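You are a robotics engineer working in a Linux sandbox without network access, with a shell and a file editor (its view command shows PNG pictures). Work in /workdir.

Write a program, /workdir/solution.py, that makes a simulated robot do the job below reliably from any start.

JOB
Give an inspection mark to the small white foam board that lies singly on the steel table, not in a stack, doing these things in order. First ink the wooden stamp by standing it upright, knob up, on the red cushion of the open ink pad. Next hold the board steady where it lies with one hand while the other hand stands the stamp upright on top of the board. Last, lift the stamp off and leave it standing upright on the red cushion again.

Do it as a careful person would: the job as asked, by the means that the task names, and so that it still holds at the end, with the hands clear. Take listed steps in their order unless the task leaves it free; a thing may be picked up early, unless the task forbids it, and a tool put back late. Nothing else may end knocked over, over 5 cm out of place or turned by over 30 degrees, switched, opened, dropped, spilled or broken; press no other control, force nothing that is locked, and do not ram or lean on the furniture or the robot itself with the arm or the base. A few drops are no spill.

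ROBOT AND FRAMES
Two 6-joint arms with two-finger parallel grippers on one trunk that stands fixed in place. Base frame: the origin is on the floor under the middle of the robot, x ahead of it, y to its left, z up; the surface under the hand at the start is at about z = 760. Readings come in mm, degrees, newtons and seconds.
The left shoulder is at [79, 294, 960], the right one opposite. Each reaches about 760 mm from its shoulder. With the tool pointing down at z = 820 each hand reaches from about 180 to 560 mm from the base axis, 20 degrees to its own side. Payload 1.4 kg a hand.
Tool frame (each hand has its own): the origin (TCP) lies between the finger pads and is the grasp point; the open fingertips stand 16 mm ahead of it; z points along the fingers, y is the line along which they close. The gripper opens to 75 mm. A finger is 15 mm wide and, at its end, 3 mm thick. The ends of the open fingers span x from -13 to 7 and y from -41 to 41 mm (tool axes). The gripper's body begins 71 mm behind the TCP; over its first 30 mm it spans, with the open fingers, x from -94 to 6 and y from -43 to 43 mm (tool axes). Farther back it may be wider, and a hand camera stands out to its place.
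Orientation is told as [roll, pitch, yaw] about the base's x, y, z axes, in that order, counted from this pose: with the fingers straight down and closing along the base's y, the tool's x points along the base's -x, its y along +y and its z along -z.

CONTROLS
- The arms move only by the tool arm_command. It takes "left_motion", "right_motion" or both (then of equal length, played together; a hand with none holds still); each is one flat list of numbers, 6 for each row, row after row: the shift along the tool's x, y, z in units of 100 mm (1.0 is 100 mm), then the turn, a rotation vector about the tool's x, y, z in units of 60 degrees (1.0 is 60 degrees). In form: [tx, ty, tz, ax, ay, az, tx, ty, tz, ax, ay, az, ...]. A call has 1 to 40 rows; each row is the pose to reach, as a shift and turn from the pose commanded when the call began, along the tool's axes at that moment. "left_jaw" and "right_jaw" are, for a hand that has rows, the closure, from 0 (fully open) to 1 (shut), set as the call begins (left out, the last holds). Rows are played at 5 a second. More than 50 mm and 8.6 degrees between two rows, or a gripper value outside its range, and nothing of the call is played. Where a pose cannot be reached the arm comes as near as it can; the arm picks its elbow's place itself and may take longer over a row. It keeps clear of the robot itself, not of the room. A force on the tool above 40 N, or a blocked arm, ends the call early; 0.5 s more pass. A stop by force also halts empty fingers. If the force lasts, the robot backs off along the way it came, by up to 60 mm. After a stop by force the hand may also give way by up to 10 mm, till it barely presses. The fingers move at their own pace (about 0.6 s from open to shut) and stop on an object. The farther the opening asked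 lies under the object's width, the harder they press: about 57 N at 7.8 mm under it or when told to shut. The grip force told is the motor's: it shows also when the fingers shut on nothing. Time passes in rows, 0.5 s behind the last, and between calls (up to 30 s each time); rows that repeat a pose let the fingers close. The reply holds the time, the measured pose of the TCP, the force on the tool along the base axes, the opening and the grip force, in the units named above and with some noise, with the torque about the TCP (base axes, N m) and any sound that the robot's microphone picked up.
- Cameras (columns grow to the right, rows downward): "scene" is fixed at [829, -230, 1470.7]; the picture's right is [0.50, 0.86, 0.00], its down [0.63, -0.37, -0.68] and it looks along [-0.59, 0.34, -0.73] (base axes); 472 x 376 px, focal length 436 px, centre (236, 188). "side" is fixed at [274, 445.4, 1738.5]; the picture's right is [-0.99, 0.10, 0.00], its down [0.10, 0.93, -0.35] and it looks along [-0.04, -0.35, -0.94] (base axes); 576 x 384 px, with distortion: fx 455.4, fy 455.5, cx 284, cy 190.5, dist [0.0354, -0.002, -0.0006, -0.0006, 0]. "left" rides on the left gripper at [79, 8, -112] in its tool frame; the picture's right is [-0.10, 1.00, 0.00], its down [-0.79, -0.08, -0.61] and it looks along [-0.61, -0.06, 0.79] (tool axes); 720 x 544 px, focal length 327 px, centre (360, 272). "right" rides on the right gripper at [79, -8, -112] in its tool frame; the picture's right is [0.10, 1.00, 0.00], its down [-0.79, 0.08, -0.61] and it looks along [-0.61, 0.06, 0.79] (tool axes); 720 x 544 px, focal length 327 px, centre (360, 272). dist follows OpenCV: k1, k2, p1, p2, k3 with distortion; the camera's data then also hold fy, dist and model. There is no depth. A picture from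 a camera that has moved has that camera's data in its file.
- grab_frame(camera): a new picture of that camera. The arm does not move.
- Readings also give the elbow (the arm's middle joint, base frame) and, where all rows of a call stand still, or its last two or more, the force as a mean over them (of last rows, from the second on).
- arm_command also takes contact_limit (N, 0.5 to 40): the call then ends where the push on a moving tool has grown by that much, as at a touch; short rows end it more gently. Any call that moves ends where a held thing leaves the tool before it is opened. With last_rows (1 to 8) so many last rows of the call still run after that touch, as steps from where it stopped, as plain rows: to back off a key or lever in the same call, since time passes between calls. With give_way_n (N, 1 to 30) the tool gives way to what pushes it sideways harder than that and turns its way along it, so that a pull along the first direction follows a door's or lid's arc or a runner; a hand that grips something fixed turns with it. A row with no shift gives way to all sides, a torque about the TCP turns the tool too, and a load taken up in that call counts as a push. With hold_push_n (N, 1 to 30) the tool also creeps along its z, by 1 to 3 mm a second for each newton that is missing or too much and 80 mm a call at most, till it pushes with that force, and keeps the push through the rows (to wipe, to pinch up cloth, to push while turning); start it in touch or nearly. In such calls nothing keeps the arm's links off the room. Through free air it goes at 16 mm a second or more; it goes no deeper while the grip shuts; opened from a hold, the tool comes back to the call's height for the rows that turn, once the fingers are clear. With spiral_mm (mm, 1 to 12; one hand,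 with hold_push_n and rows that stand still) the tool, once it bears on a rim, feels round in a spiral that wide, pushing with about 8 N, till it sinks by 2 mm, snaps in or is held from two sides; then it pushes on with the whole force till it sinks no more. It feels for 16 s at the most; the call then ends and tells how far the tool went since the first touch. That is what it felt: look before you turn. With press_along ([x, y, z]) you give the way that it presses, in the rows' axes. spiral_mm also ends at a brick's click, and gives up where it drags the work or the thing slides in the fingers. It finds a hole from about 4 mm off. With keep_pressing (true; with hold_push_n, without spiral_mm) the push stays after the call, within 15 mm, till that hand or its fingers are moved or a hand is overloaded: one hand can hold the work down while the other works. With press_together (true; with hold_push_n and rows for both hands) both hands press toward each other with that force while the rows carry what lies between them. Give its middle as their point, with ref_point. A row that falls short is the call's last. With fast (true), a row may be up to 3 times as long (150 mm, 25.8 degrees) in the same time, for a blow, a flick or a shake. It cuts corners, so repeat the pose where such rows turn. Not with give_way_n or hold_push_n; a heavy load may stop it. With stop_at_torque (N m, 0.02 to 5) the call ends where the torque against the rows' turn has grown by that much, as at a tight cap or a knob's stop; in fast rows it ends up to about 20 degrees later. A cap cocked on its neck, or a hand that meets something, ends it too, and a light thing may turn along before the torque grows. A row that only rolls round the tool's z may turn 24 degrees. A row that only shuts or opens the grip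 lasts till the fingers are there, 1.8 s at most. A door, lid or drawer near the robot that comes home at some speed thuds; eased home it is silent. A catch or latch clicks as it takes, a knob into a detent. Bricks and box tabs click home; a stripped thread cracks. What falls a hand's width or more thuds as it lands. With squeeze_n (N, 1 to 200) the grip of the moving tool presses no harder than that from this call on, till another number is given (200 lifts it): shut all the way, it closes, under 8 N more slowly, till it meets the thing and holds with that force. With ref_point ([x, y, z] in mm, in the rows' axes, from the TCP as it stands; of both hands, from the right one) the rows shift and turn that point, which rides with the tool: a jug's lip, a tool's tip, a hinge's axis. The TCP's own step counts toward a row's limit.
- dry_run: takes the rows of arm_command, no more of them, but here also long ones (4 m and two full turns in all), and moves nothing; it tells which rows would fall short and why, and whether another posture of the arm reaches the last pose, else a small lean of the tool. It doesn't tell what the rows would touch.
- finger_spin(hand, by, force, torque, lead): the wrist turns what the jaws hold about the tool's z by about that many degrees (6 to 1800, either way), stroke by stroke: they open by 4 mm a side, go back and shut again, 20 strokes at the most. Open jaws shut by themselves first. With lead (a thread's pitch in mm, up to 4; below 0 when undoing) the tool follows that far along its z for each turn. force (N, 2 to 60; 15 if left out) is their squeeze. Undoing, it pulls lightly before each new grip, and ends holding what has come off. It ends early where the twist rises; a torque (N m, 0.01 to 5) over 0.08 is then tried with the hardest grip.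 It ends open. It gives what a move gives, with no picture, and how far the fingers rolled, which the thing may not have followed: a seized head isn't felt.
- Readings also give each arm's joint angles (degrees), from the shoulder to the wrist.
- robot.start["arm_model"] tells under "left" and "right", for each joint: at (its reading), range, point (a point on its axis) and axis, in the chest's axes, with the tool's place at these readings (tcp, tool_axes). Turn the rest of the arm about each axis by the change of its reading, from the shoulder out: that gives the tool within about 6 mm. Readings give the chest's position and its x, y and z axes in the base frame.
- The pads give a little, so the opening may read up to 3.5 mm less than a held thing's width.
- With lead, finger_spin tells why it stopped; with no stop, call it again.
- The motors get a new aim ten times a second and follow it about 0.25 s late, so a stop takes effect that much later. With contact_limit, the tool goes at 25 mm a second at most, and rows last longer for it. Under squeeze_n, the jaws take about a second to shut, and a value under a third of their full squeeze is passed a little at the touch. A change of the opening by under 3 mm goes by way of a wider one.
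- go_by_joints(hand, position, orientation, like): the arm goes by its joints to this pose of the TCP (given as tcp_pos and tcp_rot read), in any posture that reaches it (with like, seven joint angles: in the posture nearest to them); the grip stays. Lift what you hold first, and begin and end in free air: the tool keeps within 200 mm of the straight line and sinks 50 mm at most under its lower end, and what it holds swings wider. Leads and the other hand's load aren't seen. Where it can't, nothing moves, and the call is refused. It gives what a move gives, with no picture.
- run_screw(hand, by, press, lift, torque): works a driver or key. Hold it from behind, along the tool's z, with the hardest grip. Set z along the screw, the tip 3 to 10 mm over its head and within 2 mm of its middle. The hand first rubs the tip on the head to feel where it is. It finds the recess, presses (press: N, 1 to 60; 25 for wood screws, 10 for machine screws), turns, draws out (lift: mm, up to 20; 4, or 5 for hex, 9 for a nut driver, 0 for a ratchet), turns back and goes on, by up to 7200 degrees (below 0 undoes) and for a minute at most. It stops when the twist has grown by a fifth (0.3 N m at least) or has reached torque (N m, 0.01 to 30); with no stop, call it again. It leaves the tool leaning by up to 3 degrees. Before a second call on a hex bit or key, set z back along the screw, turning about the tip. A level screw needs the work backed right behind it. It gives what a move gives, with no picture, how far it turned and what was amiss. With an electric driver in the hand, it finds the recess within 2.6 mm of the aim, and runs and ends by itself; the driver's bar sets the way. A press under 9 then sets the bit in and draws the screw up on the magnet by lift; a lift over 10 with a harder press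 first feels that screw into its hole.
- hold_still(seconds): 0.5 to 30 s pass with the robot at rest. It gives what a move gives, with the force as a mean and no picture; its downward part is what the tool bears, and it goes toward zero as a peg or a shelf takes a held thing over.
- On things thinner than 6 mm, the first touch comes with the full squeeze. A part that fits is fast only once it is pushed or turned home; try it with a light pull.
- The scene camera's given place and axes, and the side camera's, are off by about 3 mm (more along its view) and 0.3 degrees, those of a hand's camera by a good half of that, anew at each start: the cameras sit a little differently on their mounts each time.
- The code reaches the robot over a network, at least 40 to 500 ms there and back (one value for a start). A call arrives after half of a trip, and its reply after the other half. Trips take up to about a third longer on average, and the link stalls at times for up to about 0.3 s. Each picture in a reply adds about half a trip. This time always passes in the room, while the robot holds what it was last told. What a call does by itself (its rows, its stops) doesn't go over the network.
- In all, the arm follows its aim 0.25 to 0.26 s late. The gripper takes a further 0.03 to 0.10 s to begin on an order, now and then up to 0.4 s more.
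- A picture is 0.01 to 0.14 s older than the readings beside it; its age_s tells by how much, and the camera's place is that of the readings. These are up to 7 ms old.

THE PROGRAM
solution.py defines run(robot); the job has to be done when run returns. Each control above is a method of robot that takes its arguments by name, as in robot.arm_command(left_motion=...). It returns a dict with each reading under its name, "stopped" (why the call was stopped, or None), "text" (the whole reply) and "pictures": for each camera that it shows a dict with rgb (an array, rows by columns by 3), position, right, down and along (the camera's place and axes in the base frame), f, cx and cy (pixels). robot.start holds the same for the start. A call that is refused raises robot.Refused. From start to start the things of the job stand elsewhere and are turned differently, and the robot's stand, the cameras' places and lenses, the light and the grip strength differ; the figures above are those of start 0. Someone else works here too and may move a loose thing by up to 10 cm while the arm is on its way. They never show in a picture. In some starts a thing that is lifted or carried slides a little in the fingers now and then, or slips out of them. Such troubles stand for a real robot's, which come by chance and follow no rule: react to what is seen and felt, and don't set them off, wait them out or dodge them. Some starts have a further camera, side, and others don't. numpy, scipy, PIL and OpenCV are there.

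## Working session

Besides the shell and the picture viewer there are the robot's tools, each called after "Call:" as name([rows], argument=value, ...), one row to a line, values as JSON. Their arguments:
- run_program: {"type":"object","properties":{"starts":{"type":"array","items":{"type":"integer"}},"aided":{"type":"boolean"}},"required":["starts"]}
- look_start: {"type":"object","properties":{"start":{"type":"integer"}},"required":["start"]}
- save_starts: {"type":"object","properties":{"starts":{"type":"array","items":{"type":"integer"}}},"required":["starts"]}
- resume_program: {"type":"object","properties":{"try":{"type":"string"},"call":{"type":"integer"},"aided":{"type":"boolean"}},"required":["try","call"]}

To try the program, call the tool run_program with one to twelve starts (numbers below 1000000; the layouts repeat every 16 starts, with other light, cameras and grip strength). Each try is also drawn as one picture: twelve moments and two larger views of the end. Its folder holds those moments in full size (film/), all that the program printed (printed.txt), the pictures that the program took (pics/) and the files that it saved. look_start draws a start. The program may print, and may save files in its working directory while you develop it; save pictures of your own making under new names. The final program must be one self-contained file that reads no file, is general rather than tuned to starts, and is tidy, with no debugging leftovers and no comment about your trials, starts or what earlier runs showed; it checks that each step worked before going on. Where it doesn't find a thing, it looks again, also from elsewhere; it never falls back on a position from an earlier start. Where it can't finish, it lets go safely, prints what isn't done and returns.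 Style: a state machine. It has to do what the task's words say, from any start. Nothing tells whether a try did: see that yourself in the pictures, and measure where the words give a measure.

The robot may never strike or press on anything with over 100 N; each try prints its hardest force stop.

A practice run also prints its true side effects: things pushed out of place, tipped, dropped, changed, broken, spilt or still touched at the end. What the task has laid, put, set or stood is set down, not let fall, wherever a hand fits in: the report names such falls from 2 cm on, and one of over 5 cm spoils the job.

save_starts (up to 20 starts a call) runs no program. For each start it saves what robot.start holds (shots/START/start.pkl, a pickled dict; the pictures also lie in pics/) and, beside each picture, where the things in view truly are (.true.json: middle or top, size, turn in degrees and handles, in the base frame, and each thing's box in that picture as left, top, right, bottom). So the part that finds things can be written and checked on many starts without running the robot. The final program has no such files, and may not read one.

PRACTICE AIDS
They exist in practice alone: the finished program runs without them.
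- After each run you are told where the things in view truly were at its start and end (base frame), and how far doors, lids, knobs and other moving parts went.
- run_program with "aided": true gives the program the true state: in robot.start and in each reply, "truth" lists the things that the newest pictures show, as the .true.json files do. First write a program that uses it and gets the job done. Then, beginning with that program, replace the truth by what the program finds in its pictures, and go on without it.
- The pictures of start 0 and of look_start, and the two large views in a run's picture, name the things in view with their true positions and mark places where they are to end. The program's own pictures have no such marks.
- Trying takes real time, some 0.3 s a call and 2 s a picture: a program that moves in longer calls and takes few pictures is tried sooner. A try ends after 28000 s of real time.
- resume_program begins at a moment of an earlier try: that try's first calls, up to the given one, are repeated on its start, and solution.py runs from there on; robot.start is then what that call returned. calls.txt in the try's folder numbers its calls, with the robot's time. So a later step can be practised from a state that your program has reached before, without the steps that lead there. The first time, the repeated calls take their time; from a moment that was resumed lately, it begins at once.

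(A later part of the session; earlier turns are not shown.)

```bash
cd /workdir && cat src/a_geometry.py src/c_terrain.py
```

```text
"""Ink the stamp, mark the single foam board while holding it, and leave the stamp on its pad.

The fixed cameras give a first plan of the table. Each grasp and each set-down is then steered
by the working hand's camera, by fitting the outlines of the things; the same fit tells how far
the hand truly lies from its readings. Poses are 4 x 4 matrices in the base frame, in mm; angles
are in degrees.
"""
import contextlib
import enum
import itertools
from collections import Counter, namedtuple

import cv2
import numpy as np
from scipy.spatial.distance import cdist
from scipy.spatial.transform import Rotation

HANDS = ("left", "right")
TABLE = 760.0


class Setback(Exception):
    """A step did not work; the hands are to be freed and the table looked at anew."""


TROUBLES = (Setback, ValueError, cv2.error)     # the last two: a picture or pose beyond fitting


# ---------------------------------------------------------------- poses

def shift(x=0.0, y=0.0, z=0.0):
    """Translation; takes arrays too."""
    offset = np.stack(np.broadcast_arrays(x, y, z), -1)
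    pose = np.tile(np.eye(4), offset.shape[:-1] + (1, 1))
    pose[..., :3, 3] = offset
    return pose


def turn(axis, degrees):
    """Rotation about "x", "y" or "z"; takes arrays too."""
    angle = np.radians(degrees)
    i, j = {"x": (1, 2), "y": (2, 0), "z": (0, 1)}[axis]
    pose = np.tile(np.eye(4), np.shape(angle) + (1, 1))
    pose[..., i, i] = pose[..., j, j] = np.cos(angle)
    pose[..., j, i] = np.sin(angle)
    pose[..., i, j] = -np.sin(angle)
    return pose


def nudged(pose, change):
    """The pose shifted by change[:3] and turned on the spot by the rotation vector change[3:]."""
    result = np.array(pose, float)
    result[..., :3, 3] += change[:3]
    result[..., :3, :3] = cv2.Rodrigues(np.radians(change[3:]))[0] @ result[..., :3, :3]
    return result


def difference(start, end):
    """The change that nudges start to end."""
    rotation = Rotation.from_matrix(end[:3, :3] @ start[:3, :3].T)
    return np.r_[end[:3, 3] - start[:3, 3], rotation.as_rotvec(degrees=True)]


def gap(start, end):
    """Distance and angle between two poses."""
    change = difference(start, end)
    return np.linalg.norm(change[:3]), np.linalg.norm(change[3:])


def place(pose, points):
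    """Points given in the pose's frame, in the frame that the pose is given in."""
    return points @ np.swapaxes(pose[..., :3, :3], -1, -2) + pose[..., None, :3, 3]


def heading(pose, axis=0):
    return np.degrees(np.arctan2(pose[..., 1, axis], pose[..., 0, axis]))


def lean(pose):
    """Angle of the pose's z from the vertical."""
    return np.degrees(np.arccos(np.clip(pose[..., 2, 2], -1, 1)))


def wrap(degrees, period=360.0):
    return (degrees + period / 2) % period - period / 2


def corners(*axes):
    """Every combination of the values given for each axis, one a row."""
    return np.array(list(itertools.product(*axes)), float)


# ---------------------------------------------------------------- the arms

FINGERS_DOWN = turn("y", 180)
ARM_FOOT = {"left": (60.0, 300.0, 960.0), "right": (60.0, -300.0, 960.0)}
SHOULDER_OUT, UPPER_ARM, FOREARM, FOREARM_CRANK, WRIST = 20.0, 264.0, 252.24, 13.76, 74.0
WRIST_TO_TOOL = turn("y", 90) @ shift(44.0, 0.0, 166.3)
BEAM = np.array([[-130.0, -440.0, 790.0], [162.0, 440.0, 853.0]])   # the arms stand on it

# The joints, alike for both arms: swing, shoulder, elbow, wrist pitch, wrist yaw, roll.
JOINT_LIMITS = np.array([[-130, -70, 32, -85, -75, -112], [130, 110, 170, 85, 75, 112]], float)
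JOINT_EASE = np.array([[-90, -20, 60, -60, -30, -60], [90, 80, 150, 72, 30, 60]], float)
JOINT_STIFFNESS = np.array([80.0, 80.0, 80.0, 10.0, 10.0, 10.0])    # N m per radian
JOINT_DRAG = np.array([0.2, 0.5, 0.5, 0.3, 0.3, 0.25])              # lag that friction leaves
LAG_BUILD_UP = 2.5                                                  # per degree of travel


def aim(azimuth, tilt):
    """Tool orientation: fingers down, then tilted to point toward the azimuth."""
    return turn("z", azimuth) @ turn("y", -np.asarray(tilt)) @ FINGERS_DOWN


def joints_for(hand, tool):
    """Inverse kinematics for any array of poses; NaN where the arm is too short."""
    wrist = (tool @ np.linalg.inv(WRIST_TO_TOOL))
    x, y, z = np.moveaxis(wrist[..., :3, 3] - ARM_FOOT[hand], -1, 0)
    swing = np.degrees(np.arctan2(y, x))
    local = turn("z", -swing) @ wrist
    pitch = np.arctan2(-local[..., 2, 0], local[..., 0, 0])
    yaw = np.degrees(np.arcsin(np.clip(local[..., 1, 0], -1, 1)))
    roll = np.degrees(np.arctan2(-local[..., 1, 2], local[..., 1, 1]))
    out = np.hypot(x, y) - SHOULDER_OUT - WRIST * np.cos(pitch)
    up = z + WRIST * np.sin(pitch)
    span = np.hypot(out, up)
    with np.errstate(invalid="ignore"):
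        inner = np.arccos((UPPER_ARM ** 2 + FOREARM ** 2 - span ** 2) / (2 * UPPER_ARM * FOREARM))
        rise = np.arccos((UPPER_ARM ** 2 + span ** 2 - FOREARM ** 2) / (2 * UPPER_ARM * span))
    shoulder = 90 - np.degrees(np.arctan2(up, out) + rise)
    elbow = 180 + FOREARM_CRANK - np.degrees(inner)
    bend = wrap(np.degrees(pitch) - shoulder - elbow + 90)
    return np.stack([swing, shoulder, elbow, bend, yaw, roll], -1)


def links_at(hand, joints):
    """Forward kinematics: frames of the upper arm, the forearm, the wrist and the tool."""
    swing, shoulder, elbow, bend, yaw, roll = np.moveaxis(joints, -1, 0)
    upper = shift(*ARM_FOOT[hand]) @ turn("z", swing) @ shift(SHOULDER_OUT) @ turn("y", shoulder)
    fore = upper @ shift(z=UPPER_ARM) @ turn("y", elbow - 90 - FOREARM_CRANK)
    wrist = fore @ shift(FOREARM) @ turn("y", bend + FOREARM_CRANK)
    tool = wrist @ shift(WRIST) @ turn("z", yaw) @ turn("x", roll) @ WRIST_TO_TOOL
    return upper, fore, wrist, tool


def tool_at(hand, joints):
    return links_at(hand, joints)[3]


def strain(joints):
    """0 for an easy posture, rising toward the joints' limits, infinite beyond them."""
    over = np.maximum((joints - JOINT_EASE[1]) / (JOINT_LIMITS[1] - JOINT_EASE[1]),
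                      (joints - JOINT_EASE[0]) / (JOINT_LIMITS[0] - JOINT_EASE[0]))
    return np.where((over <= 1).all(-1), (over.clip(0) ** 2).sum(-1), np.inf)


def hand_balls(opening):
    """Balls (x, y, z, radius) in the tool frame that enclose the hand and its camera."""
    finger = [(-2, 1, 10, 6), (-3, 2, 0, 10), (-6, 4, -15, 13), (-10, 8, -33, 17),
              (-32, 8, -40, 15), (-8, 15, -55, 18), (-42, 15, -58, 17), (-76, 15, -58, 17)]
    balls = [(x, side * (opening / 2 + y), z, r) for x, y, z, r in finger for side in (-1, 1)]
    balls += [(x, y, -76, 20) for x in (-12, -44, -76) for y in (-28, 0, 28)]
    balls += [(-44, 0, z, 33) for z in (-105, -135, -165, -190)]
    balls += [(0, 0, -116, 12), (25, 0, -118, 12), (52, 0, -120, 12), (87, 0, -122, 22)]
    return np.array(balls, float)


UPPER_BALLS = np.array([(0, 0, z, 48) for z in (70, 135, 200, 264)], float)
FORE_BALLS = np.array([(x, 0, 25 - x / 10, 45) for x in (40, 95, 150, 205)], float)
WRIST_BALLS = np.array([(0, 0, 0, 46), (42, 0, 40, 30), (55, 0, 72, 36), (76, 0, 55, 36),
                        (76, 0, 78, 36)], float)
UPPER_BALL_COUNT = len(UPPER_BALLS)
ARM_BALL_COUNT = len(UPPER_BALLS) + len(FORE_BALLS) + len(WRIST_BALLS)


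def arm_balls(hand, joints, opening):
    """Centres (..., n, 3) and radii (n) of balls that enclose the whole arm."""
    groups = (UPPER_BALLS, FORE_BALLS, WRIST_BALLS, hand_balls(opening))
    centres = [place(frame, group[:, :3]) for frame, group in zip(links_at(hand, joints), groups)]
    return np.concatenate(centres, -2), np.concatenate([group[:, 3] for group in groups])


def room_between(these, those):
    """Least distance of each posture in these (centres, radii) from all balls in those."""
    centres, radii = these
    others = those[0].reshape(-1, 3)
    other_radii = np.resize(those[1], len(others))
    nearest = (cdist(centres.reshape(-1, 3), others) - other_radii).min(1)
    return (nearest.reshape(centres.shape[:-1]) - radii).min(-1)


def room_to_beam(centres, radii):
    outside = np.maximum(BEAM[0] - centres, centres - BEAM[1]).clip(0)
    return (np.linalg.norm(outside, axis=-1) - radii).min(-1)


def beam_shadow(camera):
    """The x up to which the beam hides the table from a camera at that place."""
    edge, _, top = BEAM[1]
    return edge + (edge - camera[..., 0]).clip(0) * (top - TABLE) / (camera[..., 2] - top).clip(1)


# ---------------------------------------------------------------- the lie of the table

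CELL = 5.0
CELLS = np.stack(np.meshgrid(*(np.arange(low, high, CELL) for low, high in WORK_AREA.T), [TABLE],
                             indexing="ij"), -1)[:, :, 0]
CLUTTER_TOP = TABLE + 48.0
LID_TOP = TABLE + 3.0       # the pad's lid lies open on one long side or the other
STAMP_BOX = block(STAMP_HALF, 0, STAMP_HEIGHT)


def clutter_in(view, things):
    """The cells where the view shows something that is neither the table nor one of the things."""
    explained = view.shaded
    for name, pose in things.items():
        explained = explained | grown(view.silhouette(SHAPES[name].body, pose, np.zeros(6)), 6)
    strange = cv2.morphologyEx((view.not_table & ~explained).astype(np.uint8), cv2.MORPH_OPEN,
                               np.ones((3, 3), np.uint8)) > 0
    pixels = view.project(CELLS + (0, 0, 20), np.zeros(6))
    return view.shows(pixels) & view.sample(strange, pixels) & (CELLS[..., 0] > BEAM[1, 0] + 70)


def footprints(name, pose):
    """The rectangles (pose, half size, top) that a thing takes up."""
    if name == "stamp":
        box = place(pose, STAMP_BOX)
        return [(shift(*box.mean(0)), np.ptp(box, axis=0)[:2] / 2, box[:, 2].max())]
    if name == "pad":
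        return [(pose, TRAY_HALF, CUSHION_TOP), (pose, TRAY_HALF * (1, 3), LID_TOP)]
    return [(pose, BOARD_HALF, BOARD_TOP)]


class Terrain:
    """Heights of what stands on the table."""

    def __init__(self, things, clutter, without=()):
        self.heights = np.where(grown(clutter, 3), CLUTTER_TOP, TABLE).astype(np.float32)
        for name in set(things) - set(without):
            for pose, half, top in footprints(name, things[name]):
                self.heights[(within(pose, half, CELLS) > 0) & (self.heights < top)] = top
        self.spread = {}

    def height(self, points, radius):
        """The greatest height within the radius of each point."""
        cells = int(np.ceil(radius / CELL))
        if cells not in self.spread:
            disc = cv2.getStructuringElement(cv2.MORPH_ELLIPSE, (2 * cells + 1, 2 * cells + 1))
            self.spread[cells] = cv2.dilate(self.heights, disc)
        index = ((points[..., :2] - WORK_AREA[0]) / CELL).round().astype(int)
        row, column = np.moveaxis(index.clip(0, np.array(self.heights.shape) - 1), -1, 0)
        return self.spread[cells][row, column]

    def room(self, centres, radii):
        """Least room between each posture's balls and the table's things or the robot's beam."""
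        ground = np.where(radii > 10, self.height(centres, 20), self.height(centres, 10))
        above = centres[..., 2] - radii - ground
        return np.minimum(above.min(-1), room_to_beam(centres, radii))
```

```bash
cd /workdir && cat src/b_vision.py
```

```text
# ---------------------------------------------------------------- the things
# The stamp's origin is the middle of its foot, the pad's that of its cushion, the board's that
# of its top. Their x runs along their long side.

STAMP_HALF, CUSHION_HALF, BOARD_HALF = np.array([(29.0, 16.0), (51.4, 31.6), (76.5, 52.5)])
TRAY_HALF = np.array([55.0, 36.0])
STAMP_HEIGHT, KNOB_HEIGHT, KNOB_WIDTH = 77.0, 66.0, 30.0
CUSHION_TOP, BOARD_TOP = TABLE + 14.0, TABLE + 34.0
KNOB = shift(z=KNOB_HEIGHT)


def block(half, low, high):
    return corners((-half[0], half[0]), (-half[1], half[1]), (low, high))


def turned_part(*profile):
    angles = np.linspace(0, 2 * np.pi, 28, endpoint=False)
    return np.array([(r * np.cos(a), r * np.sin(a), z) for z, r in profile for a in angles])


STAMP_PARTS = [
    np.vstack([block(STAMP_HALF - (0, 1), 5.5, 21), block(STAMP_HALF - (1, 0), 5.5, 21),
               block(STAMP_HALF - 1, 4.5, 22)]),
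    turned_part((22, 10.3), (35.5, 6.2)),
    turned_part((35.5, 6.2), (47, 7)),
    turned_part((47, 7), (61, 14.1), (67, 15), (71.5, 14), (77, 11.1))]
LABEL_HALF, LABEL_TOP = 25.0, 20.0          # a label covers most of one long side of its block
BOARD_FACE, BOARD_BODY = block(BOARD_HALF - 0.5, 0, 0), block(BOARD_HALF - 0.5, -34, 0)
CUSHION_FACE = block(CUSHION_HALF, 0, 0)

# face: convex parts that show the thing's colour; body: those that may; inside and outside:
# points that should and should not show it.
Shape = namedtuple("Shape", "face body inside outside")


def flat_shape(half, face, body):
    steps = np.linspace(-0.92, 0.92, 7)
    ring = [(x, y, 0) for x in steps * half[0] for y in (-half[1] - 7, half[1] + 7)]
    ring += [(x, y, 0) for y in steps * half[1] for x in (-half[0] - 7, half[0] + 7)]
    return Shape([face], [body], corners(steps * half[0], steps * half[1], (0,)), np.array(ring))


SHAPES = {
    "stamp": Shape(STAMP_PARTS, STAMP_PARTS,
                   np.vstack([corners((-26, -13, 0, 13, 26), (-13, 0, 13), (8, 20)),
                              corners((-8, 8), (-8, 8), (60, 66, 73)),
                              corners((0,), (0,), (30, 36, 42, 48, 54))]), np.empty((0, 3))),
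    "pad": flat_shape(CUSHION_HALF, CUSHION_FACE, CUSHION_FACE),
    "board": flat_shape(BOARD_HALF, BOARD_FACE, BOARD_BODY),
    # Pressed, the board's top is no brighter than its sides, so only its far edges are clear.
    "pressed board": flat_shape(BOARD_HALF, BOARD_BODY, BOARD_BODY)}

# How the stamp can rest: upright, on a long side or on an end, or leaning on something.
UPRIGHT = np.eye(4)
FALLEN = [shift(z=16) @ turn("x", 90), shift(z=29.5) @ turn("y", 106)]
LEANING = [shift(z=12) @ turn("x", 35), shift(z=15) @ turn("x", 60),
           shift(z=18) @ turn("y", 40), shift(z=27) @ turn("y", 72)]
EITHER_WAY = turn("z", np.array([0, 180]))
LEVEL = 5.0                                 # lean under which a thing counts as resting flat
WORK_AREA = np.array([[150.0, -480.0], [760.0, 520.0]])


def rest_like(pose):
    """Of the ways to rest on a level surface, the nearest to this pose."""
    rests = [UPRIGHT] + [rest @ way for rest in FALLEN for way in EITHER_WAY]
    return max(rests, key=lambda rest: rest[2, :3] @ pose[2, :3])


def footing(pose):
    """The frame of the surface that a thing at this pose would rest flat on."""
    return pose @ np.linalg.inv(rest_like(pose))


def rests_flat(pose):
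    return lean(footing(pose)) < LEVEL


def laid_flat(pose, height):
    """The nearest pose that rests flat on a level surface at that height."""
    base = footing(pose)
    return shift(*base[:2, 3], height) @ turn("z", heading(base)) @ rest_like(pose)


def settled(pose):
    """The pose laid flat, if it nearly is."""
    return laid_flat(pose, footing(pose)[2, 3]) if rests_flat(pose) else pose


def like(pose, other):
    """Of a thing's two poses that look alike, the one nearer to other."""
    return pose if np.sum(pose[:3, :2] * other[:3, :2]) >= 0 else pose @ turn("z", 180)


def moved(before, now):
    if before is None or now is None:
        return True
    distance, angle = gap(before, like(now, before))
    return distance > 22 or angle > 12


def within(pose, half, points):
    """How far points lie inside a level rectangle; negative outside it."""
    local = (points[..., :2] - pose[:2, 3]) @ pose[:2, :2]
    return (half - np.abs(local)).min(-1)


def surface_under(points, things):
    """Height of what the stamp would rest on at these points."""
    height = np.full(points.shape[:-1], TABLE)
    for name, half, top in (("pad", TRAY_HALF, CUSHION_TOP), ("board", BOARD_HALF, BOARD_TOP)):
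        if name in things:
            height = np.where(within(things[name], half, points) > 0, top, height)
    return height


# ---------------------------------------------------------------- seeing

Sighting = namedtuple("Sighting", "pose error quality")

# Standard deviations: shifts in mm, then turns in degrees.
ANYWHERE_FLAT = np.array([60, 60, 0.5, 0.5, 0.5, 40])
ANYWHERE_LOOSE = np.array([60, 60, 4, 10, 10, 40])
AS_KNOWN = np.array([4, 4, 0.5, 0.5, 0.5, 2])
IN_FINGERS = np.array([6, 6, 6, 10, 10, 10])
EXACT = np.full(6, 0.01)
HAND_SLANT = np.array([0.01, 0.01, 3, 3, 3, 0.01])
HAND_DRIFT = np.array([3, 3, 3, 2.5, 2.5, 2.5])
HAND_STRAY = np.array([6, 6, 3, 1, 1, 1])

HAND_ERROR_MAX = np.array([30, 30, 16, 10, 10, 15])
CAMERAS_DIFFER = np.array([30, 30, 3, 3, 3, 15])
SURE, LIKELY, FAINT = 0.88, 0.72, 0.55  # qualities of a Sighting


def camera_pose(picture):
    pose = np.eye(4)
    for column, key in enumerate(("right", "down", "along", "position")):
        pose[:3, column] = picture[key]
    pose[:3, :3] = Rotation.from_matrix(pose[:3, :3]).as_matrix()
    return pose


class View:
    """One picture: its geometry, and where it shows wood, red cushion and white foam.

    For a hand camera, mount is its pose in the tool frame, and error is the change that nudges
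    the tool's pose as read to its true pose.
    """

    def __init__(self, picture, grey=None, mount=None, opening=0.0):
        self.on_hand = mount is not None
        self.mount = mount if self.on_hand else np.eye(4)
        self.tool = camera_pose(picture) @ np.linalg.inv(self.mount)
        self.focal = np.array([picture["f"], picture.get("fy") or picture["f"]], float)
        self.centre = np.array([picture["cx"], picture["cy"]], float) - 0.5
        self.distortion = np.array(picture.get("dist", np.zeros(5)), float)
        image = cv2.GaussianBlur(np.asarray(picture["rgb"], np.float32), (0, 0), 0.7)
        self.size = np.array(image.shape[1::-1])
        self.hidden = np.zeros(image.shape[:2], bool)
        if self.on_hand:
            self.hidden = self.silhouette(self._gripper(opening), self.tool, np.zeros(6))
        self.shaded = self.hidden.copy()
        self.grey = self._table_colour(image) if grey is None else grey
        red, green, blue = cv2.split(image / self.grey.astype(np.float32))
        warm, yellow = np.log((red + 0.05) / (green + 0.05)), np.log((green + 0.05) / (blue + 0.05))
        foam = (green > 1.35) & (warm + yellow < -0.04) & (warm + yellow > -0.35)
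        self.masks = {
            "stamp": (warm > 0.1) & (warm < 0.62) & (yellow > 0.1) & (warm + yellow > 0.3),
            "pad": (warm > 0.62) & (yellow < 0.25) & (red > 0.35),
            "board": bright_part(foam, blue) if self.on_hand else foam,
            "pressed board": ~grown(~grown(foam, 2), 2)}
        self.signals = {"stamp": red - blue - (red - green - 1.6 * (green - blue)).clip(0),
                        "pad": red - green - 1.2 * (green - blue).clip(0),
                        "board": blue / 2, "pressed board": blue / 2}
        self.not_table = (green > 1.6) | (np.hypot(warm, yellow) > 0.17)

    @staticmethod
    def _gripper(opening):
        inner = opening / 2
        finger = np.vstack([corners((-5, 2), (inner, inner + 3), (16,)),
                            corners((-40, 6), (inner, inner + 31), (-52,))])
        body = corners((-94, 6), (-inner - 33, inner + 33), (-52, -100))
        return [finger, finger * (1, -1, 1), body, corners((-74, -6), (-45, 45), (-60, -140))]

    def _table_colour(self, image):
        table = corners(np.arange(220, 650, 12), np.arange(-400, 400, 12), (TABLE,))
        pixels = self.project(table, np.zeros(6))
        column, row = pixels[self.shows(pixels)].round().astype(int).T
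        return np.median(image[row, column], 0)

    def project(self, points, error):
        camera = nudged(self.tool, error) @ self.mount
        local = (points - camera[:3, 3]) @ camera[:3, :3]
        flat = local[..., :2] / np.maximum(local[..., 2:], 5.0)
        if self.distortion.any():
            k1, k2, p1, p2, k3 = self.distortion
            x, y = np.moveaxis(flat.clip(-2, 2), -1, 0)
            square = x * x + y * y
            radial = 1 + square * (k1 + square * (k2 + square * k3))
            flat = np.stack([x * radial + 2 * p1 * x * y + p2 * (square + 2 * x * x),
                             y * radial + 2 * p2 * x * y + p1 * (square + 2 * y * y)], -1)
        return flat * self.focal + self.centre

    def point_at(self, pixel, height, error):
        """Where the pixel's ray comes down to that height, and how far away; None if never."""
        camera = nudged(self.tool, error) @ self.mount
        ray = camera[:3, :3] @ np.r_[(pixel - self.centre) / self.focal, 1]
        depth = (height - camera[2, 3]) / min(ray[2], -1e-6)
        return (camera[:3, 3] + depth * ray, depth) if 0 < depth < 2500 else None

    def sample(self, image, pixels):
        column, row = np.moveaxis(pixels.clip(0, self.size - 1).round().astype(int), -1, 0)
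        return image[row, column]

    def shows(self, pixels):
        return ((pixels > 3) & (pixels < self.size - 4)).all(-1) & ~self.sample(self.hidden, pixels)

    def silhouette(self, parts, pose, error):
        mask = np.zeros(self.size[::-1], np.uint8)
        for part in parts:
            pixels = self.project(place(pose, part), error).clip(-8000, 8000)
            cv2.fillConvexPoly(mask, cv2.convexHull((pixels * 8).astype(np.int32)), 1, shift=3)
        return mask > 0

    def shade(self, centres, radii, error):
        """Note that these balls may stand between the camera and the table."""
        camera = nudged(self.tool, error) @ self.mount
        depths = (centres - camera[:3, 3]) @ camera[:3, 2]
        mask = self.shaded.astype(np.uint8)
        for pixel, radius, depth in zip(self.project(centres, error), radii, depths):
            if depth > 2 * radius and (np.abs(pixel - self.centre) < self.size).all():
                cv2.circle(mask, pixel.astype(int), int(self.focal[0] * radius / depth), 1, -1)
        self.shaded = mask > 0

    def hide_beam(self, error):
        """Note where the robot's beam stands before the table."""
        camera = nudged(self.tool, error) @ self.mount
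        to_edge = BEAM[1] + (5, 0, 0) - camera[:3, 3]
        normal = np.array([to_edge[2], 0, -to_edge[0]]) @ camera[:3, :3]
        x, y = ((np.arange(size) - centre) / focal
                for size, centre, focal in zip(self.size, self.centre, self.focal))
        behind, falling = (a * x + b * y[:, None] + c > 0 for a, b, c in (normal, -camera[2, :3]))
        self.hidden |= behind & falling
        self.shaded |= self.hidden

    def covered(self, name):
        """Pixels that tell nothing about this thing, since something stands before it."""
        return self.hidden if name == "stamp" else self.shaded | grown(self.masks["stamp"], 3)


def grown(mask, pixels):
    kernel = cv2.getStructuringElement(cv2.MORPH_ELLIPSE, (2 * pixels + 1, 2 * pixels + 1))
    return cv2.dilate(mask.astype(np.uint8), kernel) > 0


def bright_part(mask, brightness):
    """Of each patch in the mask, the part that is nearly as bright as its brightest."""
    count, labels = cv2.connectedComponents(mask.astype(np.uint8))
    levels = np.zeros(count, np.float32)
    np.maximum.at(levels, labels[mask], cv2.blur(brightness * mask, (15, 15))[mask])
    return mask & (brightness > 0.72 * levels[labels])


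def outline(view, parts, pose, error):
    """Points along the outline of convex parts, from z = 0 up in their frame, and its normals."""
    rims = []
    for part in parts:
        pixels = view.project(place(pose, part), error)
        hull = cv2.convexHull(pixels.astype(np.float32), returnPoints=False)[:, 0]
        sides = np.roll(pixels[hull], -1, 0) - pixels[hull]
        lengths = np.linalg.norm(sides, axis=1) + 1e-9
        outward = sides[:, ::-1] * (1, -1) / lengths[:, None]
        rims.append((part[hull], pixels[hull], outward, lengths))
    spacing = max(2.0, sum(rim[3].sum() for rim in rims) / 250)
    points, normals = [], []
    for rim in rims:
        vertices, _, outward, lengths = rim
        starts = np.r_[0, np.cumsum(lengths)]
        along = np.arange(spacing / 2, starts[-1], spacing)
        side = np.searchsorted(starts, along) - 1
        share = ((along - starts[side]) / lengths[side])[:, None]
        samples = vertices[side] * (1 - share) + np.roll(vertices, -1, 0)[side] * share
        beside = view.project(place(pose, samples), error) + 1.5 * outward[side]
        free = samples[:, 2] > -1
        for other in rims:
            if other is not rim:
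                free &= ((beside[:, None] - other[1]) * other[2]).sum(-1).max(1) > 0
        points.append(samples[free])
        normals.append(outward[side][free])
    return np.vstack(points), np.vstack(normals)


def find_edges(view, name, pixels, normals, reach):
    """For each pixel, the spot along its normal where the thing's colour ends, if there is one."""
    offsets = np.arange(-reach - 3, reach + 3.1, 0.5)
    lines = (pixels[:, None] + normals[:, None] * offsets[:, None]).astype(np.float32)
    signal = cv2.remap(view.signals[name], lines, None, cv2.INTER_LINEAR,
                       borderMode=cv2.BORDER_REPLICATE)
    inside = view.sample(view.masks[name], lines)
    offsets = offsets[6:-6]
    drop = signal[:, 4:-8] - signal[:, 8:-4]
    inner_edge = inside[:, 12:] * (0.4 if name == "board" else 0.9)
    score = drop * inside[:, :-12] * (1 - inner_edge) * np.exp(-0.5 * (offsets / (reach + 1)) ** 2)
    rows, best = np.arange(len(pixels)), score.argmax(1).clip(1, len(offsets) - 2)
    before, peak, after = (drop[rows, best + step] for step in (-1, 0, 1))
    fine = ((before - after) / np.minimum(2 * (before - 2 * peak + after), -1e-6)).clip(-1, 1)
    edges = pixels + normals * (offsets[best] + fine / 2)[:, None]
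    return edges, (score[rows, best] > 0.03) & view.shows(edges)


def by_label(name, points):
    """Whether points of a thing's outline lie where the stamp's label may hide its wood."""
    x, y, z = np.abs(points).T
    return (name == "stamp") & (x < LABEL_HALF + 1) & (y > STAMP_HALF[1] - 2) & (z < LABEL_TOP)


def label_side(view, pose, error):
    """The pixels of the stamp's long side that faces the camera."""
    camera = np.linalg.inv(pose) @ nudged(view.tool, error) @ view.mount
    side = corners((-LABEL_HALF, LABEL_HALF), np.clip([camera[1, 3]], -16, 16), (3, LABEL_TOP))
    return view.silhouette([side], pose, error) & (abs(camera[1, 3]) > STAMP_HALF[1])


def fit(view, name, start, expected, spread, error_spread, reaches=(14, 10, 7, 5, 3, 2, 2)):
    """Fit a thing's pose and the hand's error to the edges; start and expected are Sightings."""
    shape, pose, error = SHAPES[name], start.pose, start.error
    covered = view.covered(name)
    stiffness = 1 / np.r_[spread, error_spread] ** 2
    for reach in reaches:
        points, normals = outline(view, shape.face, pose, error)
        if len(points) < 10:
            return Sighting(pose, error, 0.0)

        def pixels(change):
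            return view.project(place(nudged(pose, change[:6]), points), error + change[6:])

        now = pixels(np.zeros(12))
        edges, found = find_edges(view, name, now, normals, reach)
        found &= ~view.sample(covered, edges + 2 * normals)
        if reach > 2:
            found &= ~by_label(name, points)
        slopes = np.array([((pixels(0.01 * step) - now) * normals).sum(1) / 0.01
                           for step in np.eye(12)]).T
        misses = ((edges - now) * normals).sum(1)
        pull = np.r_[difference(pose, expected.pose), expected.error - error] * stiffness
        change = np.zeros(12)
        for _ in range(4):
            weights = 0.4 * found / (1 + ((misses - slopes @ change) / (0.25 * reach)) ** 2)
            change = np.linalg.solve(slopes.T @ (slopes * weights[:, None]) + np.diag(stiffness),
                                     slopes.T @ (weights * misses) + pull)
        pose, error = nudged(pose, change[:6]), error + change[6:]
    return Sighting(pose, error, fit_quality(view, name, pose, error))


def fit_quality(view, name, pose, error):
    """1 where colour fills the outline, stops at it and the whole is in view; down to 0."""
    shape, mask, covered = SHAPES[name], view.masks[name], view.covered(name)
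    points, normals = outline(view, shape.face, pose, error)
    if len(points) < 10:
        return 0.0
    pixels = view.project(place(pose, points), error)
    seen = view.shows(pixels) & ~view.sample(covered, pixels + 2 * normals)
    edges, found = find_edges(view, name, pixels, normals, 4)
    slack = 1.2 if name != "board" else 1.2 + len(points) / 150
    found &= np.linalg.norm(edges - pixels, axis=1) < slack
    telling = seen & (found | ~by_label(name, points))
    face = view.silhouette(shape.face, pose, error) & ~covered
    if name == "stamp":
        face &= mask | ~label_side(view, pose, error)
    if telling.sum() < 10 or not face.any():
        return 0.0
    body = grown(view.silhouette(shape.body, pose, error), 2)
    ring = grown(body, 4) & ~body & ~covered
    spill = mask[ring].mean() if ring.any() else 1.0
    agreement = (found[telling].mean() + mask[face].mean()) / 2
    return max(0.0, agreement - 1.5 * spill - 0.3 * (1 - seen.mean()))


def evidence_for(view, name):
    """An image: 1 where the thing's colour shows, -1 where not, 0 where that cannot be told."""
    evidence = np.where(view.covered(name), 0.0, view.masks[name] * 2.0 - 1)
    evidence = np.pad(evidence[1:-1, 1:-1], 1).astype(np.float32)
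    return cv2.GaussianBlur(evidence, (0, 0), 3.0 if view.on_hand else 1.0)


def match(view, name, evidence, poses, error):
    """How well the thing at the poses would explain the evidence, up to 1."""
    inside, outside = (view.sample(evidence, view.project(place(poses, points), error))
                       for points in (SHAPES[name].inside, SHAPES[name].outside))
    return inside.mean(-1) - outside.clip(0).sum(-1) / max(outside.shape[-1], 1)


def unmoved(view, name, pose, error):
    """A guess: the thing is still at that pose, and the hand leans so as to see it there."""
    if not view.on_hand:
        return Sighting(pose, error, 0.0)
    evidence, leans = evidence_for(view, name), np.arange(-9, 9.1, 1.5)
    return better(*(Sighting(pose, error + change, match(view, name, evidence, pose, error + change)
                             - np.linalg.norm(change) / 100)
                    for change in corners([0], [0], [0], leans, leans, [0])))


def anywhere(view, name, error, things, rests):
    """Guesses: poses on the table that would best explain the patches of the thing's colour."""
    shape, evidence = SHAPES[name], evidence_for(view, name)
    heights = {"stamp": (TABLE, CUSHION_TOP, BOARD_TOP), "pad": (CUSHION_TOP,),
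               "board": (BOARD_TOP,)}[name]
    size = np.ptp(shape.inside, axis=0).max()
    steps = np.linspace(-0.3, 0.3, 9) * size
    mask = grown(view.masks[name], 1).astype(np.uint8)
    _, _, stats, middles = cv2.connectedComponentsWithStats(mask)
    patches = 1 + np.argsort(-stats[1:, cv2.CC_STAT_AREA])[:12]
    guesses = []
    for patch, height, rest in itertools.product(patches, heights, rests):
        middle = place(rest, shape.inside).mean(0)
        hit = view.point_at(middles[patch], height + middle[2], error)
        if hit is None or (hit[0][:2] < WORK_AREA[0]).any() or (hit[0][:2] > WORK_AREA[1]).any():
            continue
        if not 0.05 < stats[patch, cv2.CC_STAT_AREA] / (size * view.focal[0] / hit[1]) ** 2 < 4:
            continue
        period = 180 if rest is UPRIGHT else 360
        x, y, yaw = corners(steps, steps, range(0, period, 12)).T
        poses = (shift(hit[0][0] + x, hit[0][1] + y, height) @ turn("z", yaw)
                 @ shift(-middle[0], -middle[1]) @ rest)
        score = match(view, name, evidence, poses, error)
        if name == "stamp":
            below = surface_under(place(poses, np.array([(0.0, 0.0, 20.0)]))[:, 0], things)
            score[below != height] = -1
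        for _ in range(2):
            best = score.argmax()
            guesses.append(Sighting(poses[best], error, score[best]))
            score[np.abs(wrap(yaw - yaw[best], period)) < 30] = -1
    guesses.sort(key=lambda guess: -guess.quality)
    return [guess for guess in guesses[:2 + 2 * len(rests)] if guess.quality > 0]


def better(*sightings):
    return max(sightings, key=lambda sighting: sighting.quality)


def best_fit(view, name, guesses, error, spread, things):
    """The best Sighting that grows out of the guesses."""
    best = Sighting(None, error, 0.0)
    for guess in guesses:
        if view.on_hand:
            sighting = fit(view, name, guess, guess._replace(error=error), spread, HAND_SLANT)
        else:
            sighting = fit(view, name, guess, guess, spread, EXACT, (5, 4, 3, 2, 2))
        doubt = max((np.abs(sighting.error) / HAND_ERROR_MAX).max() - 1, 0)
        if name == "stamp" and rests_flat(sighting.pose):
            foot = footing(sighting.pose)[:3, 3]
            doubt += 0.1 * (abs(foot[2] - surface_under(foot, things)) > 7)
        best = better(best, sighting._replace(quality=sighting.quality - doubt))
        if best.quality > SURE:
            break
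    return best


def searches(view, name, error, known, things):
    """Guesses and their spreads, the likeliest first."""
    as_known = [] if known is None else [unmoved(view, name, known, error)]
    if as_known and rests_flat(known):
        yield as_known, ANYWHERE_FLAT
    yield anywhere(view, name, error, things, [UPRIGHT]), ANYWHERE_FLAT
    if name == "stamp":
        yield anywhere(view, name, error, things, FALLEN), ANYWHERE_FLAT
        yield as_known + anywhere(view, name, error, things, FALLEN + LEANING), ANYWHERE_LOOSE


def find(view, name, error, things):
    """The best Sighting of a thing, wherever it is in the view."""
    known = things.get(name)
    if name == "stamp" and known is not None and rests_flat(known):
        known = laid_flat(known, surface_under(known[:3, 3], things))
    best, spread = Sighting(None, error, 0.0), ANYWHERE_FLAT
    for guesses, freedom in searches(view, name, error, known, things):
        sighting = best_fit(view, name, guesses, error, freedom, things)
        rival = freedom is ANYWHERE_LOOSE or moved(best.pose, sighting.pose)
        if sighting.quality > best.quality + 0.08 * rival:
            best, spread = sighting, freedom
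        if best.quality > SURE:
            break
    if best.pose is None or known is None:
        return best
    best = best._replace(pose=like(best.pose, known))
    if view.on_hand and not moved(known, best.pose):
        spread = np.r_[AS_KNOWN[:2], spread[2:5], AS_KNOWN[5]]
        best = fit(view, name, best, Sighting(known, error, 0.0), spread, HAND_DRIFT, (3, 2))
    return best


def find_fixed(views, names, things):
    """Sightings of the named things by the fixed cameras, the mean of those that agree."""
    sightings = {name: [] for name in names}
    for view in views:
        in_this_view = dict(things)
        for name in names:
            sightings[name].append(find(view, name, np.zeros(6), in_this_view))
            if sightings[name][-1].quality >= FAINT:
                in_this_view[name] = settled(sightings[name][-1].pose)
    for name, seen in sightings.items():
        best = better(*seen)
        changes = [difference(best.pose, like(sighting.pose, best.pose))
                   for sighting in seen if sighting.quality >= LIKELY]
        changes = [change for change in changes if (np.abs(change) < CAMERAS_DIFFER).all()]
        if changes:
            best = best._replace(pose=nudged(best.pose, np.mean(changes, 0)))
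        sightings[name] = best
    return sightings


def find_held(view, expected, error):
    """The Sighting of the stamp near its expected pose, where it may have swung or slid."""
    tool = nudged(view.tool, error)
    about_knob = expected @ KNOB
    best = Sighting(None, error, 0.0)
    for slide, swing in itertools.product((0, 10), (0, 15, -15, 32, -32, 50, -50)):
        guess = nudged(about_knob, np.r_[0, 0, -slide, swing * tool[:3, 1]]) @ np.linalg.inv(KNOB)
        start = Sighting(guess, error, 0.0)
        sighting = fit(view, "stamp", start, start, IN_FINGERS, EXACT)
        if sighting.quality > best.quality + 0.04:
            best = sighting
        if best.quality > 0.8:
            break
    return best


def error_by_pressed_board(view, top, error):
    """The hand's error as the pressed board shows it, or else as it was."""
    start, reaches = Sighting(top, error, 0.0), (40, 28, 20, 14, 9, 6, 4)
    sighting = fit(view, "pressed board", start, start, EXACT, HAND_STRAY, reaches)
    return sighting.error if (np.abs(sighting.error - error) < 5 * HAND_STRAY).all() else error


def foam_around(view, foot, error):
    """Whether the view shows the board all round the stamp's foot at that pose."""
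    steps = np.linspace(-1, 1, 21)
    pixels = view.project(place(foot, corners(*np.outer(STAMP_HALF + 3, steps), (0,))), error)
    pixels = pixels[view.shows(pixels) & ~view.sample(view.covered("board"), pixels)]
    return len(pixels) < 20 or view.sample(view.masks["pressed board"], pixels).mean() > 0.8
```

```bash
cd /workdir && cat ed.py t_one.py t_plan.py t_cov.py | head -150; cat dbg.py
```

```text
def sub(f,a,b,n=1):
    f={'a':'src/a_geometry.py','b':'src/b_vision.py','c':'src/c_terrain.py','d':'src/d_hands.py','e':'src/e_plans.py','f':'src/f_job.py'}.get(f,f)
    s=open(f).read();assert s.count(a)>=1,(f,a);open(f,'w').write(s.replace(a,b,n))
from rv import *
import sys
ims=[];labs=[]
for a in sys.argv[1:]:
    r,c,n=a.split(':');run='runs/'+r;p=[p for p in finds(run) if p['tag'][0]==int(c) and p['name']==n and p['kind']=='find'][-1];pic,v=getview(run,p)
    for e in (p['error'],np.zeros(6)):
        s=find(v,n,e,p['things']);print(a,f'q{s.quality:.2f}',s.pose[:3,3],s.error,'known',p['things'][n][:3,3],'old',round(p['result'][2],2))
    ims.append(overlay(pic['rgb'],v,[(n,s)]));labs.append(c)
montage(ims,'view/m.png',3,640,labs)
from dev import *
import sys
class FakeRobot:
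    Refused=ValueError
    def __init__(s,n): s.start=load(n)
def azt(T):
    z=T[:3,2];return np.array([np.degrees(np.arctan2(z[1],z[0])),lean(T@FINGERS_DOWN),np.degrees(np.arcsin(T[2,1])),np.degrees(np.arcsin(T[2,0]))]).round()
if __name__=='__main__':
  for s in range(16):
    rig=Rig(FakeRobot(s));T=tposes(truth(s));cl=clutter_in(View(rig.readings['pictures']['scene']),T)&(CELLS[...,1]<-150)&(CELLS[...,0]>400)
    t0=time.time();out=[]
    for i in range(3):
        ter=Terrain(T,cl,['stamp']);tr,last=plan_transfer(rig.hands,T,ter);out.append(f"{tr.hand.name[0]} c{tr.cost:.1f} {azt(T['stamp']@tr.grip)[:2]}->{azt(tr.goal@tr.grip)[:1]}{'' if last else tr.goal[:2,3]}");T['stamp']=tr.goal
        if last: break
    t1=time.time();m=plan_marking(rig.hands,T,ter,Terrain(T,cl));h=m.stamper.other
    st=m.stamper.balls(m.stamper.joints_to(T['board']@m.mark@m.grip),OPENING);hb=h.balls(h.joints_to(T['board']@m.hold),0)
    print(s,*out,f'{t1-t0:.1f}s |',m.stamper.name[0],round(m.cost,1),azt(T['board']@m.mark@m.grip)[:2],m.mark[:2,3],'hold',place(m.hold,FINGERTIP)[0,:2],azt(T['board']@m.hold),'room',room_between(st,hb).round(),f'{time.time()-t1:.1f}s')
import sys,os
os.environ['OMP_NUM_THREADS']='1';os.environ['OPENBLAS_NUM_THREADS']='1'
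from t_plan import *
from multiprocessing import Pool
cv2.setNumThreads(1)
def setup(s):
    rig=Rig(FakeRobot(s));T=tposes(truth(s))
    cl=np.zeros(CELLS.shape[:2],bool)
    for c in ('scene','side'): cl|=clutter_in(rig_view(rig,c),T)
    return rig,T,cl&(((CELLS[...,1]<-150)&(CELLS[...,0]>400))|((CELLS[...,1]>380)&(CELLS[...,0]>450)))
def rig_view(rig,c):
    v=View(rig.readings['pictures'][c])
    for h in rig.hands: v.shade(*h.balls(),np.zeros(6))
    return v
def board(s):
    rig,T,cl=setup(s);rng=np.random.default_rng(s);out=[];B=T['board'];T['stamp']=T['pad']
    for a in range(0,360,60):
        T['board']=shift(95*np.cos(np.radians(a)),95*np.sin(np.radians(a)))@B
        ring=place(T['board'],corners(np.linspace(-76,76,9),np.linspace(-52,52,7),(0,)))
        if (Terrain({'pad':T['pad']},cl).height(ring,1)>TABLE).mean()>0.1: out.append('--');continue
        t=time.time()
        try: m=plan_marking(rig.hands,T,Terrain(T,cl,['stamp']),Terrain(T,cl));out.append(f"{T['board'][:2,3].round().astype(int)}{m.stamper.name[0]}{m.cost:.0f}/{time.time()-t:.0f}s")
        except Setback: out.append(f"{T['board'][:2,3].round().astype(int)}FAIL")
    print(s,*out,flush=True)
def fallen(s):
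    rig,T0,cl=setup(s);rng=np.random.default_rng(s);res=[]
    while len(res)<3:
        T=dict(T0);e=T['stamp'] if rng.random()<.4 else T['board'];u=rng.random()
        p=T['pad'][:2,3]*u+e[:2,3]*(1-u)+rng.normal(0,25,2)
        T['stamp']=shift(*p,TABLE)@turn('z',rng.uniform(0,360))@FALLEN[0]
        if (surface_under(place(T['stamp'],STAMP_BOX),T)>TABLE).any() or p[0]<200 or min(-within(T[n],h,place(T['stamp'],STAMP_BOX)).max() for n,h in(('pad',TRAY_HALF),('board',BOARD_HALF)))>12: continue
        t=time.time();r=''
        try:
            for i in range(4):
                tr,last=plan_transfer(rig.hands,T,Terrain(T,cl,['stamp']));r+=f'{tr.hand.name[0]}{tr.cost:.0f}{"" if lean(tr.goal)<5 else "L"},';T['stamp']=tr.goal
                if last: break
            else: r+='LOOP'
        except Setback: r+='FAIL'
        res.append(r+f'{time.time()-t:.0f}s')
    print(s,*res,sep='  ',flush=True)
if __name__=='__main__': Pool(2).map(globals()[sys.argv[1]],range(16),1)
# ---- development logging (appended in dev builds only)
import pickle,time,functools,traceback
np.set_printoptions(precision=1,suppress=True,linewidth=200,floatmode='fixed',sign=' ')
_F=open('dbg.txt','w');_S={'n':0,'t':0,'truth':{},'pics':[],'last':None}
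def _pr(*a): print(f"[{_S['n']:3d} t{_S['t']:5.0f}]",*a,file=_F,flush=True)
def _p(T): return 'None' if T is None else f"{T[:3,3]} yaw {heading(T):.0f} lean {lean(T):.1f}"
_call=Rig.call
def _c(self,control,**k):
    r=_call(self,control,**k);_S['n']+=1;_S['t']=r.get('time',_S['t'])
    if r.get('stopped'): _pr('STOPPED',r['stopped'],'|',r['text'][:300].replace('\n',' '))
    elif 'sound' in r.get('text','') or 'thud' in r.get('text',''): _pr('SOUND',[l for l in r['text'].split('\n') if 'sound' in l or 'thud' in l])
    if control=='grab_frame':
        t=r.get('truth');o={}
        if t:
            for x in (t['things'] if isinstance(t,dict) else t):
                if x['name']=='inspection stamp': o['stamp']=x
                if x['name']=='ink pad' and 'top' in x: o['pad']=x
                if x['name']=='white foam block': o['board']=x
        _S['truth']=o;_S['last']=(_S['n'],k['camera'])
    return r
Rig.call=_c
_vi=View.__init__
def _v(self,picture,grey=None,mount=None,opening=0.0):
    _vi(self,picture,grey,mount,opening);self.tag=_S['last'];self.truth=_S['truth'];self.args=(grey,mount,opening)
View.__init__=_v
def _tr(view,name):
    x=view.truth.get(name)
    return '' if not x else f" | true {x.get('centre',x.get('top'))} yaw {x['yaw']} tilt {x.get('tilt')} foot {x.get('foot_top_z',[0])[0]}"
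_find=find
def find(view,name,error,things):
    t0=time.process_time();r=_find(view,name,error,things)
    _pr('  find',view.tag,name,f'q{r.quality:.2f}',_p(r.pose),'err',r.error if view.on_hand else '',f'{time.process_time()-t0:.1f}s',_tr(view,name))
    _S['pics'].append(dict(kind='find',tag=view.tag,args=view.args,name=name,error=error.copy(),things=dict(things),result=tuple(r),shaded=np.packbits(view.shaded),hidden=np.packbits(view.hidden),truth=view.truth));return r
_held=find_held
def find_held(view,expected,error):
    r=_held(view,expected,error)
    _pr('  held',view.tag,f'q{r.quality:.2f}',_p(r.pose),'d',None if r.pose is None else difference(expected,r.pose),_tr(view,'stamp'))
    _S['pics'].append(dict(kind='held',tag=view.tag,args=view.args,name='stamp',error=error.copy(),expected=expected,hidden=np.packbits(view.hidden),result=tuple(r),truth=view.truth));return r
_epb=error_by_pressed_board
def error_by_pressed_board(view,top,error):
    r=_epb(view,top,error);_pr('  pressed',r-error);return r
_foam=foam_around
def foam_around(view,foot,error):
    r=_foam(view,foot,error);steps=np.linspace(-1,1,21)
    px=view.project(place(foot,corners(*np.outer(STAMP_HALF+3,steps),(0,))),error);px=px[view.shows(px)&~view.sample(view.covered('board'),px)]
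    _pr('  foam',view.tag,r,len(px),round(float(view.sample(view.masks['pressed board'],px).mean()),2),_tr(view,'board'));return r
def _wrap(cls,name,after=None):
    f=getattr(cls,name)
    def g(self,*a,**k):
        if cls is Job: _pr('==',name)
        try: r=f(self,*a,**k)
        except Setback as e:
            if cls is Job: _pr('!! SETBACK',name,e)
            elif after: _pr('    failed',self.name[0],name,*after(self,a,None),'q',self.joints.round(),'cmd',joints_for(self.name,self.commanded),'|',self.rig.readings['text'][:900].replace('\n',' ; '))
            raise
        if after: _pr('   ',self.name[0],name,*after(self,a,r))
        return r
    setattr(cls,name,g)
for _n in 'survey fetch stop_over ink hold mark put_back recover give_up'.split(): _wrap(Job,_n)
_wrap(Hand,'travel',lambda s,a,r:(difference(a[0],s.pose),'q',s.joints.round()))
_wrap(Hand,'glide',lambda s,a,r:(difference(a[0],s.pose),'lag',joints_for(s.name,s.commanded)-s.joints,'F',s.reading('ft_force')))
_wrap(Hand,'settle',lambda s,a,r:(difference(a[0],s.pose),))
_wrap(Hand,'touch_down',lambda s,a,r:(difference(a[0],s.pose),'F',s.reading('ft_force')))
_wrap(Hand,'bearing',lambda s,a,r:(s.reading('mean force'),))
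_wrap(Hand,'set_opening',lambda s,a,r:(a[0],s.opening,s.reading('finger_force')))
_run=run
def run(robot):
    try: _run(robot)
    finally: pickle.dump(_S['pics'],open('finds.pkl','wb'))
```

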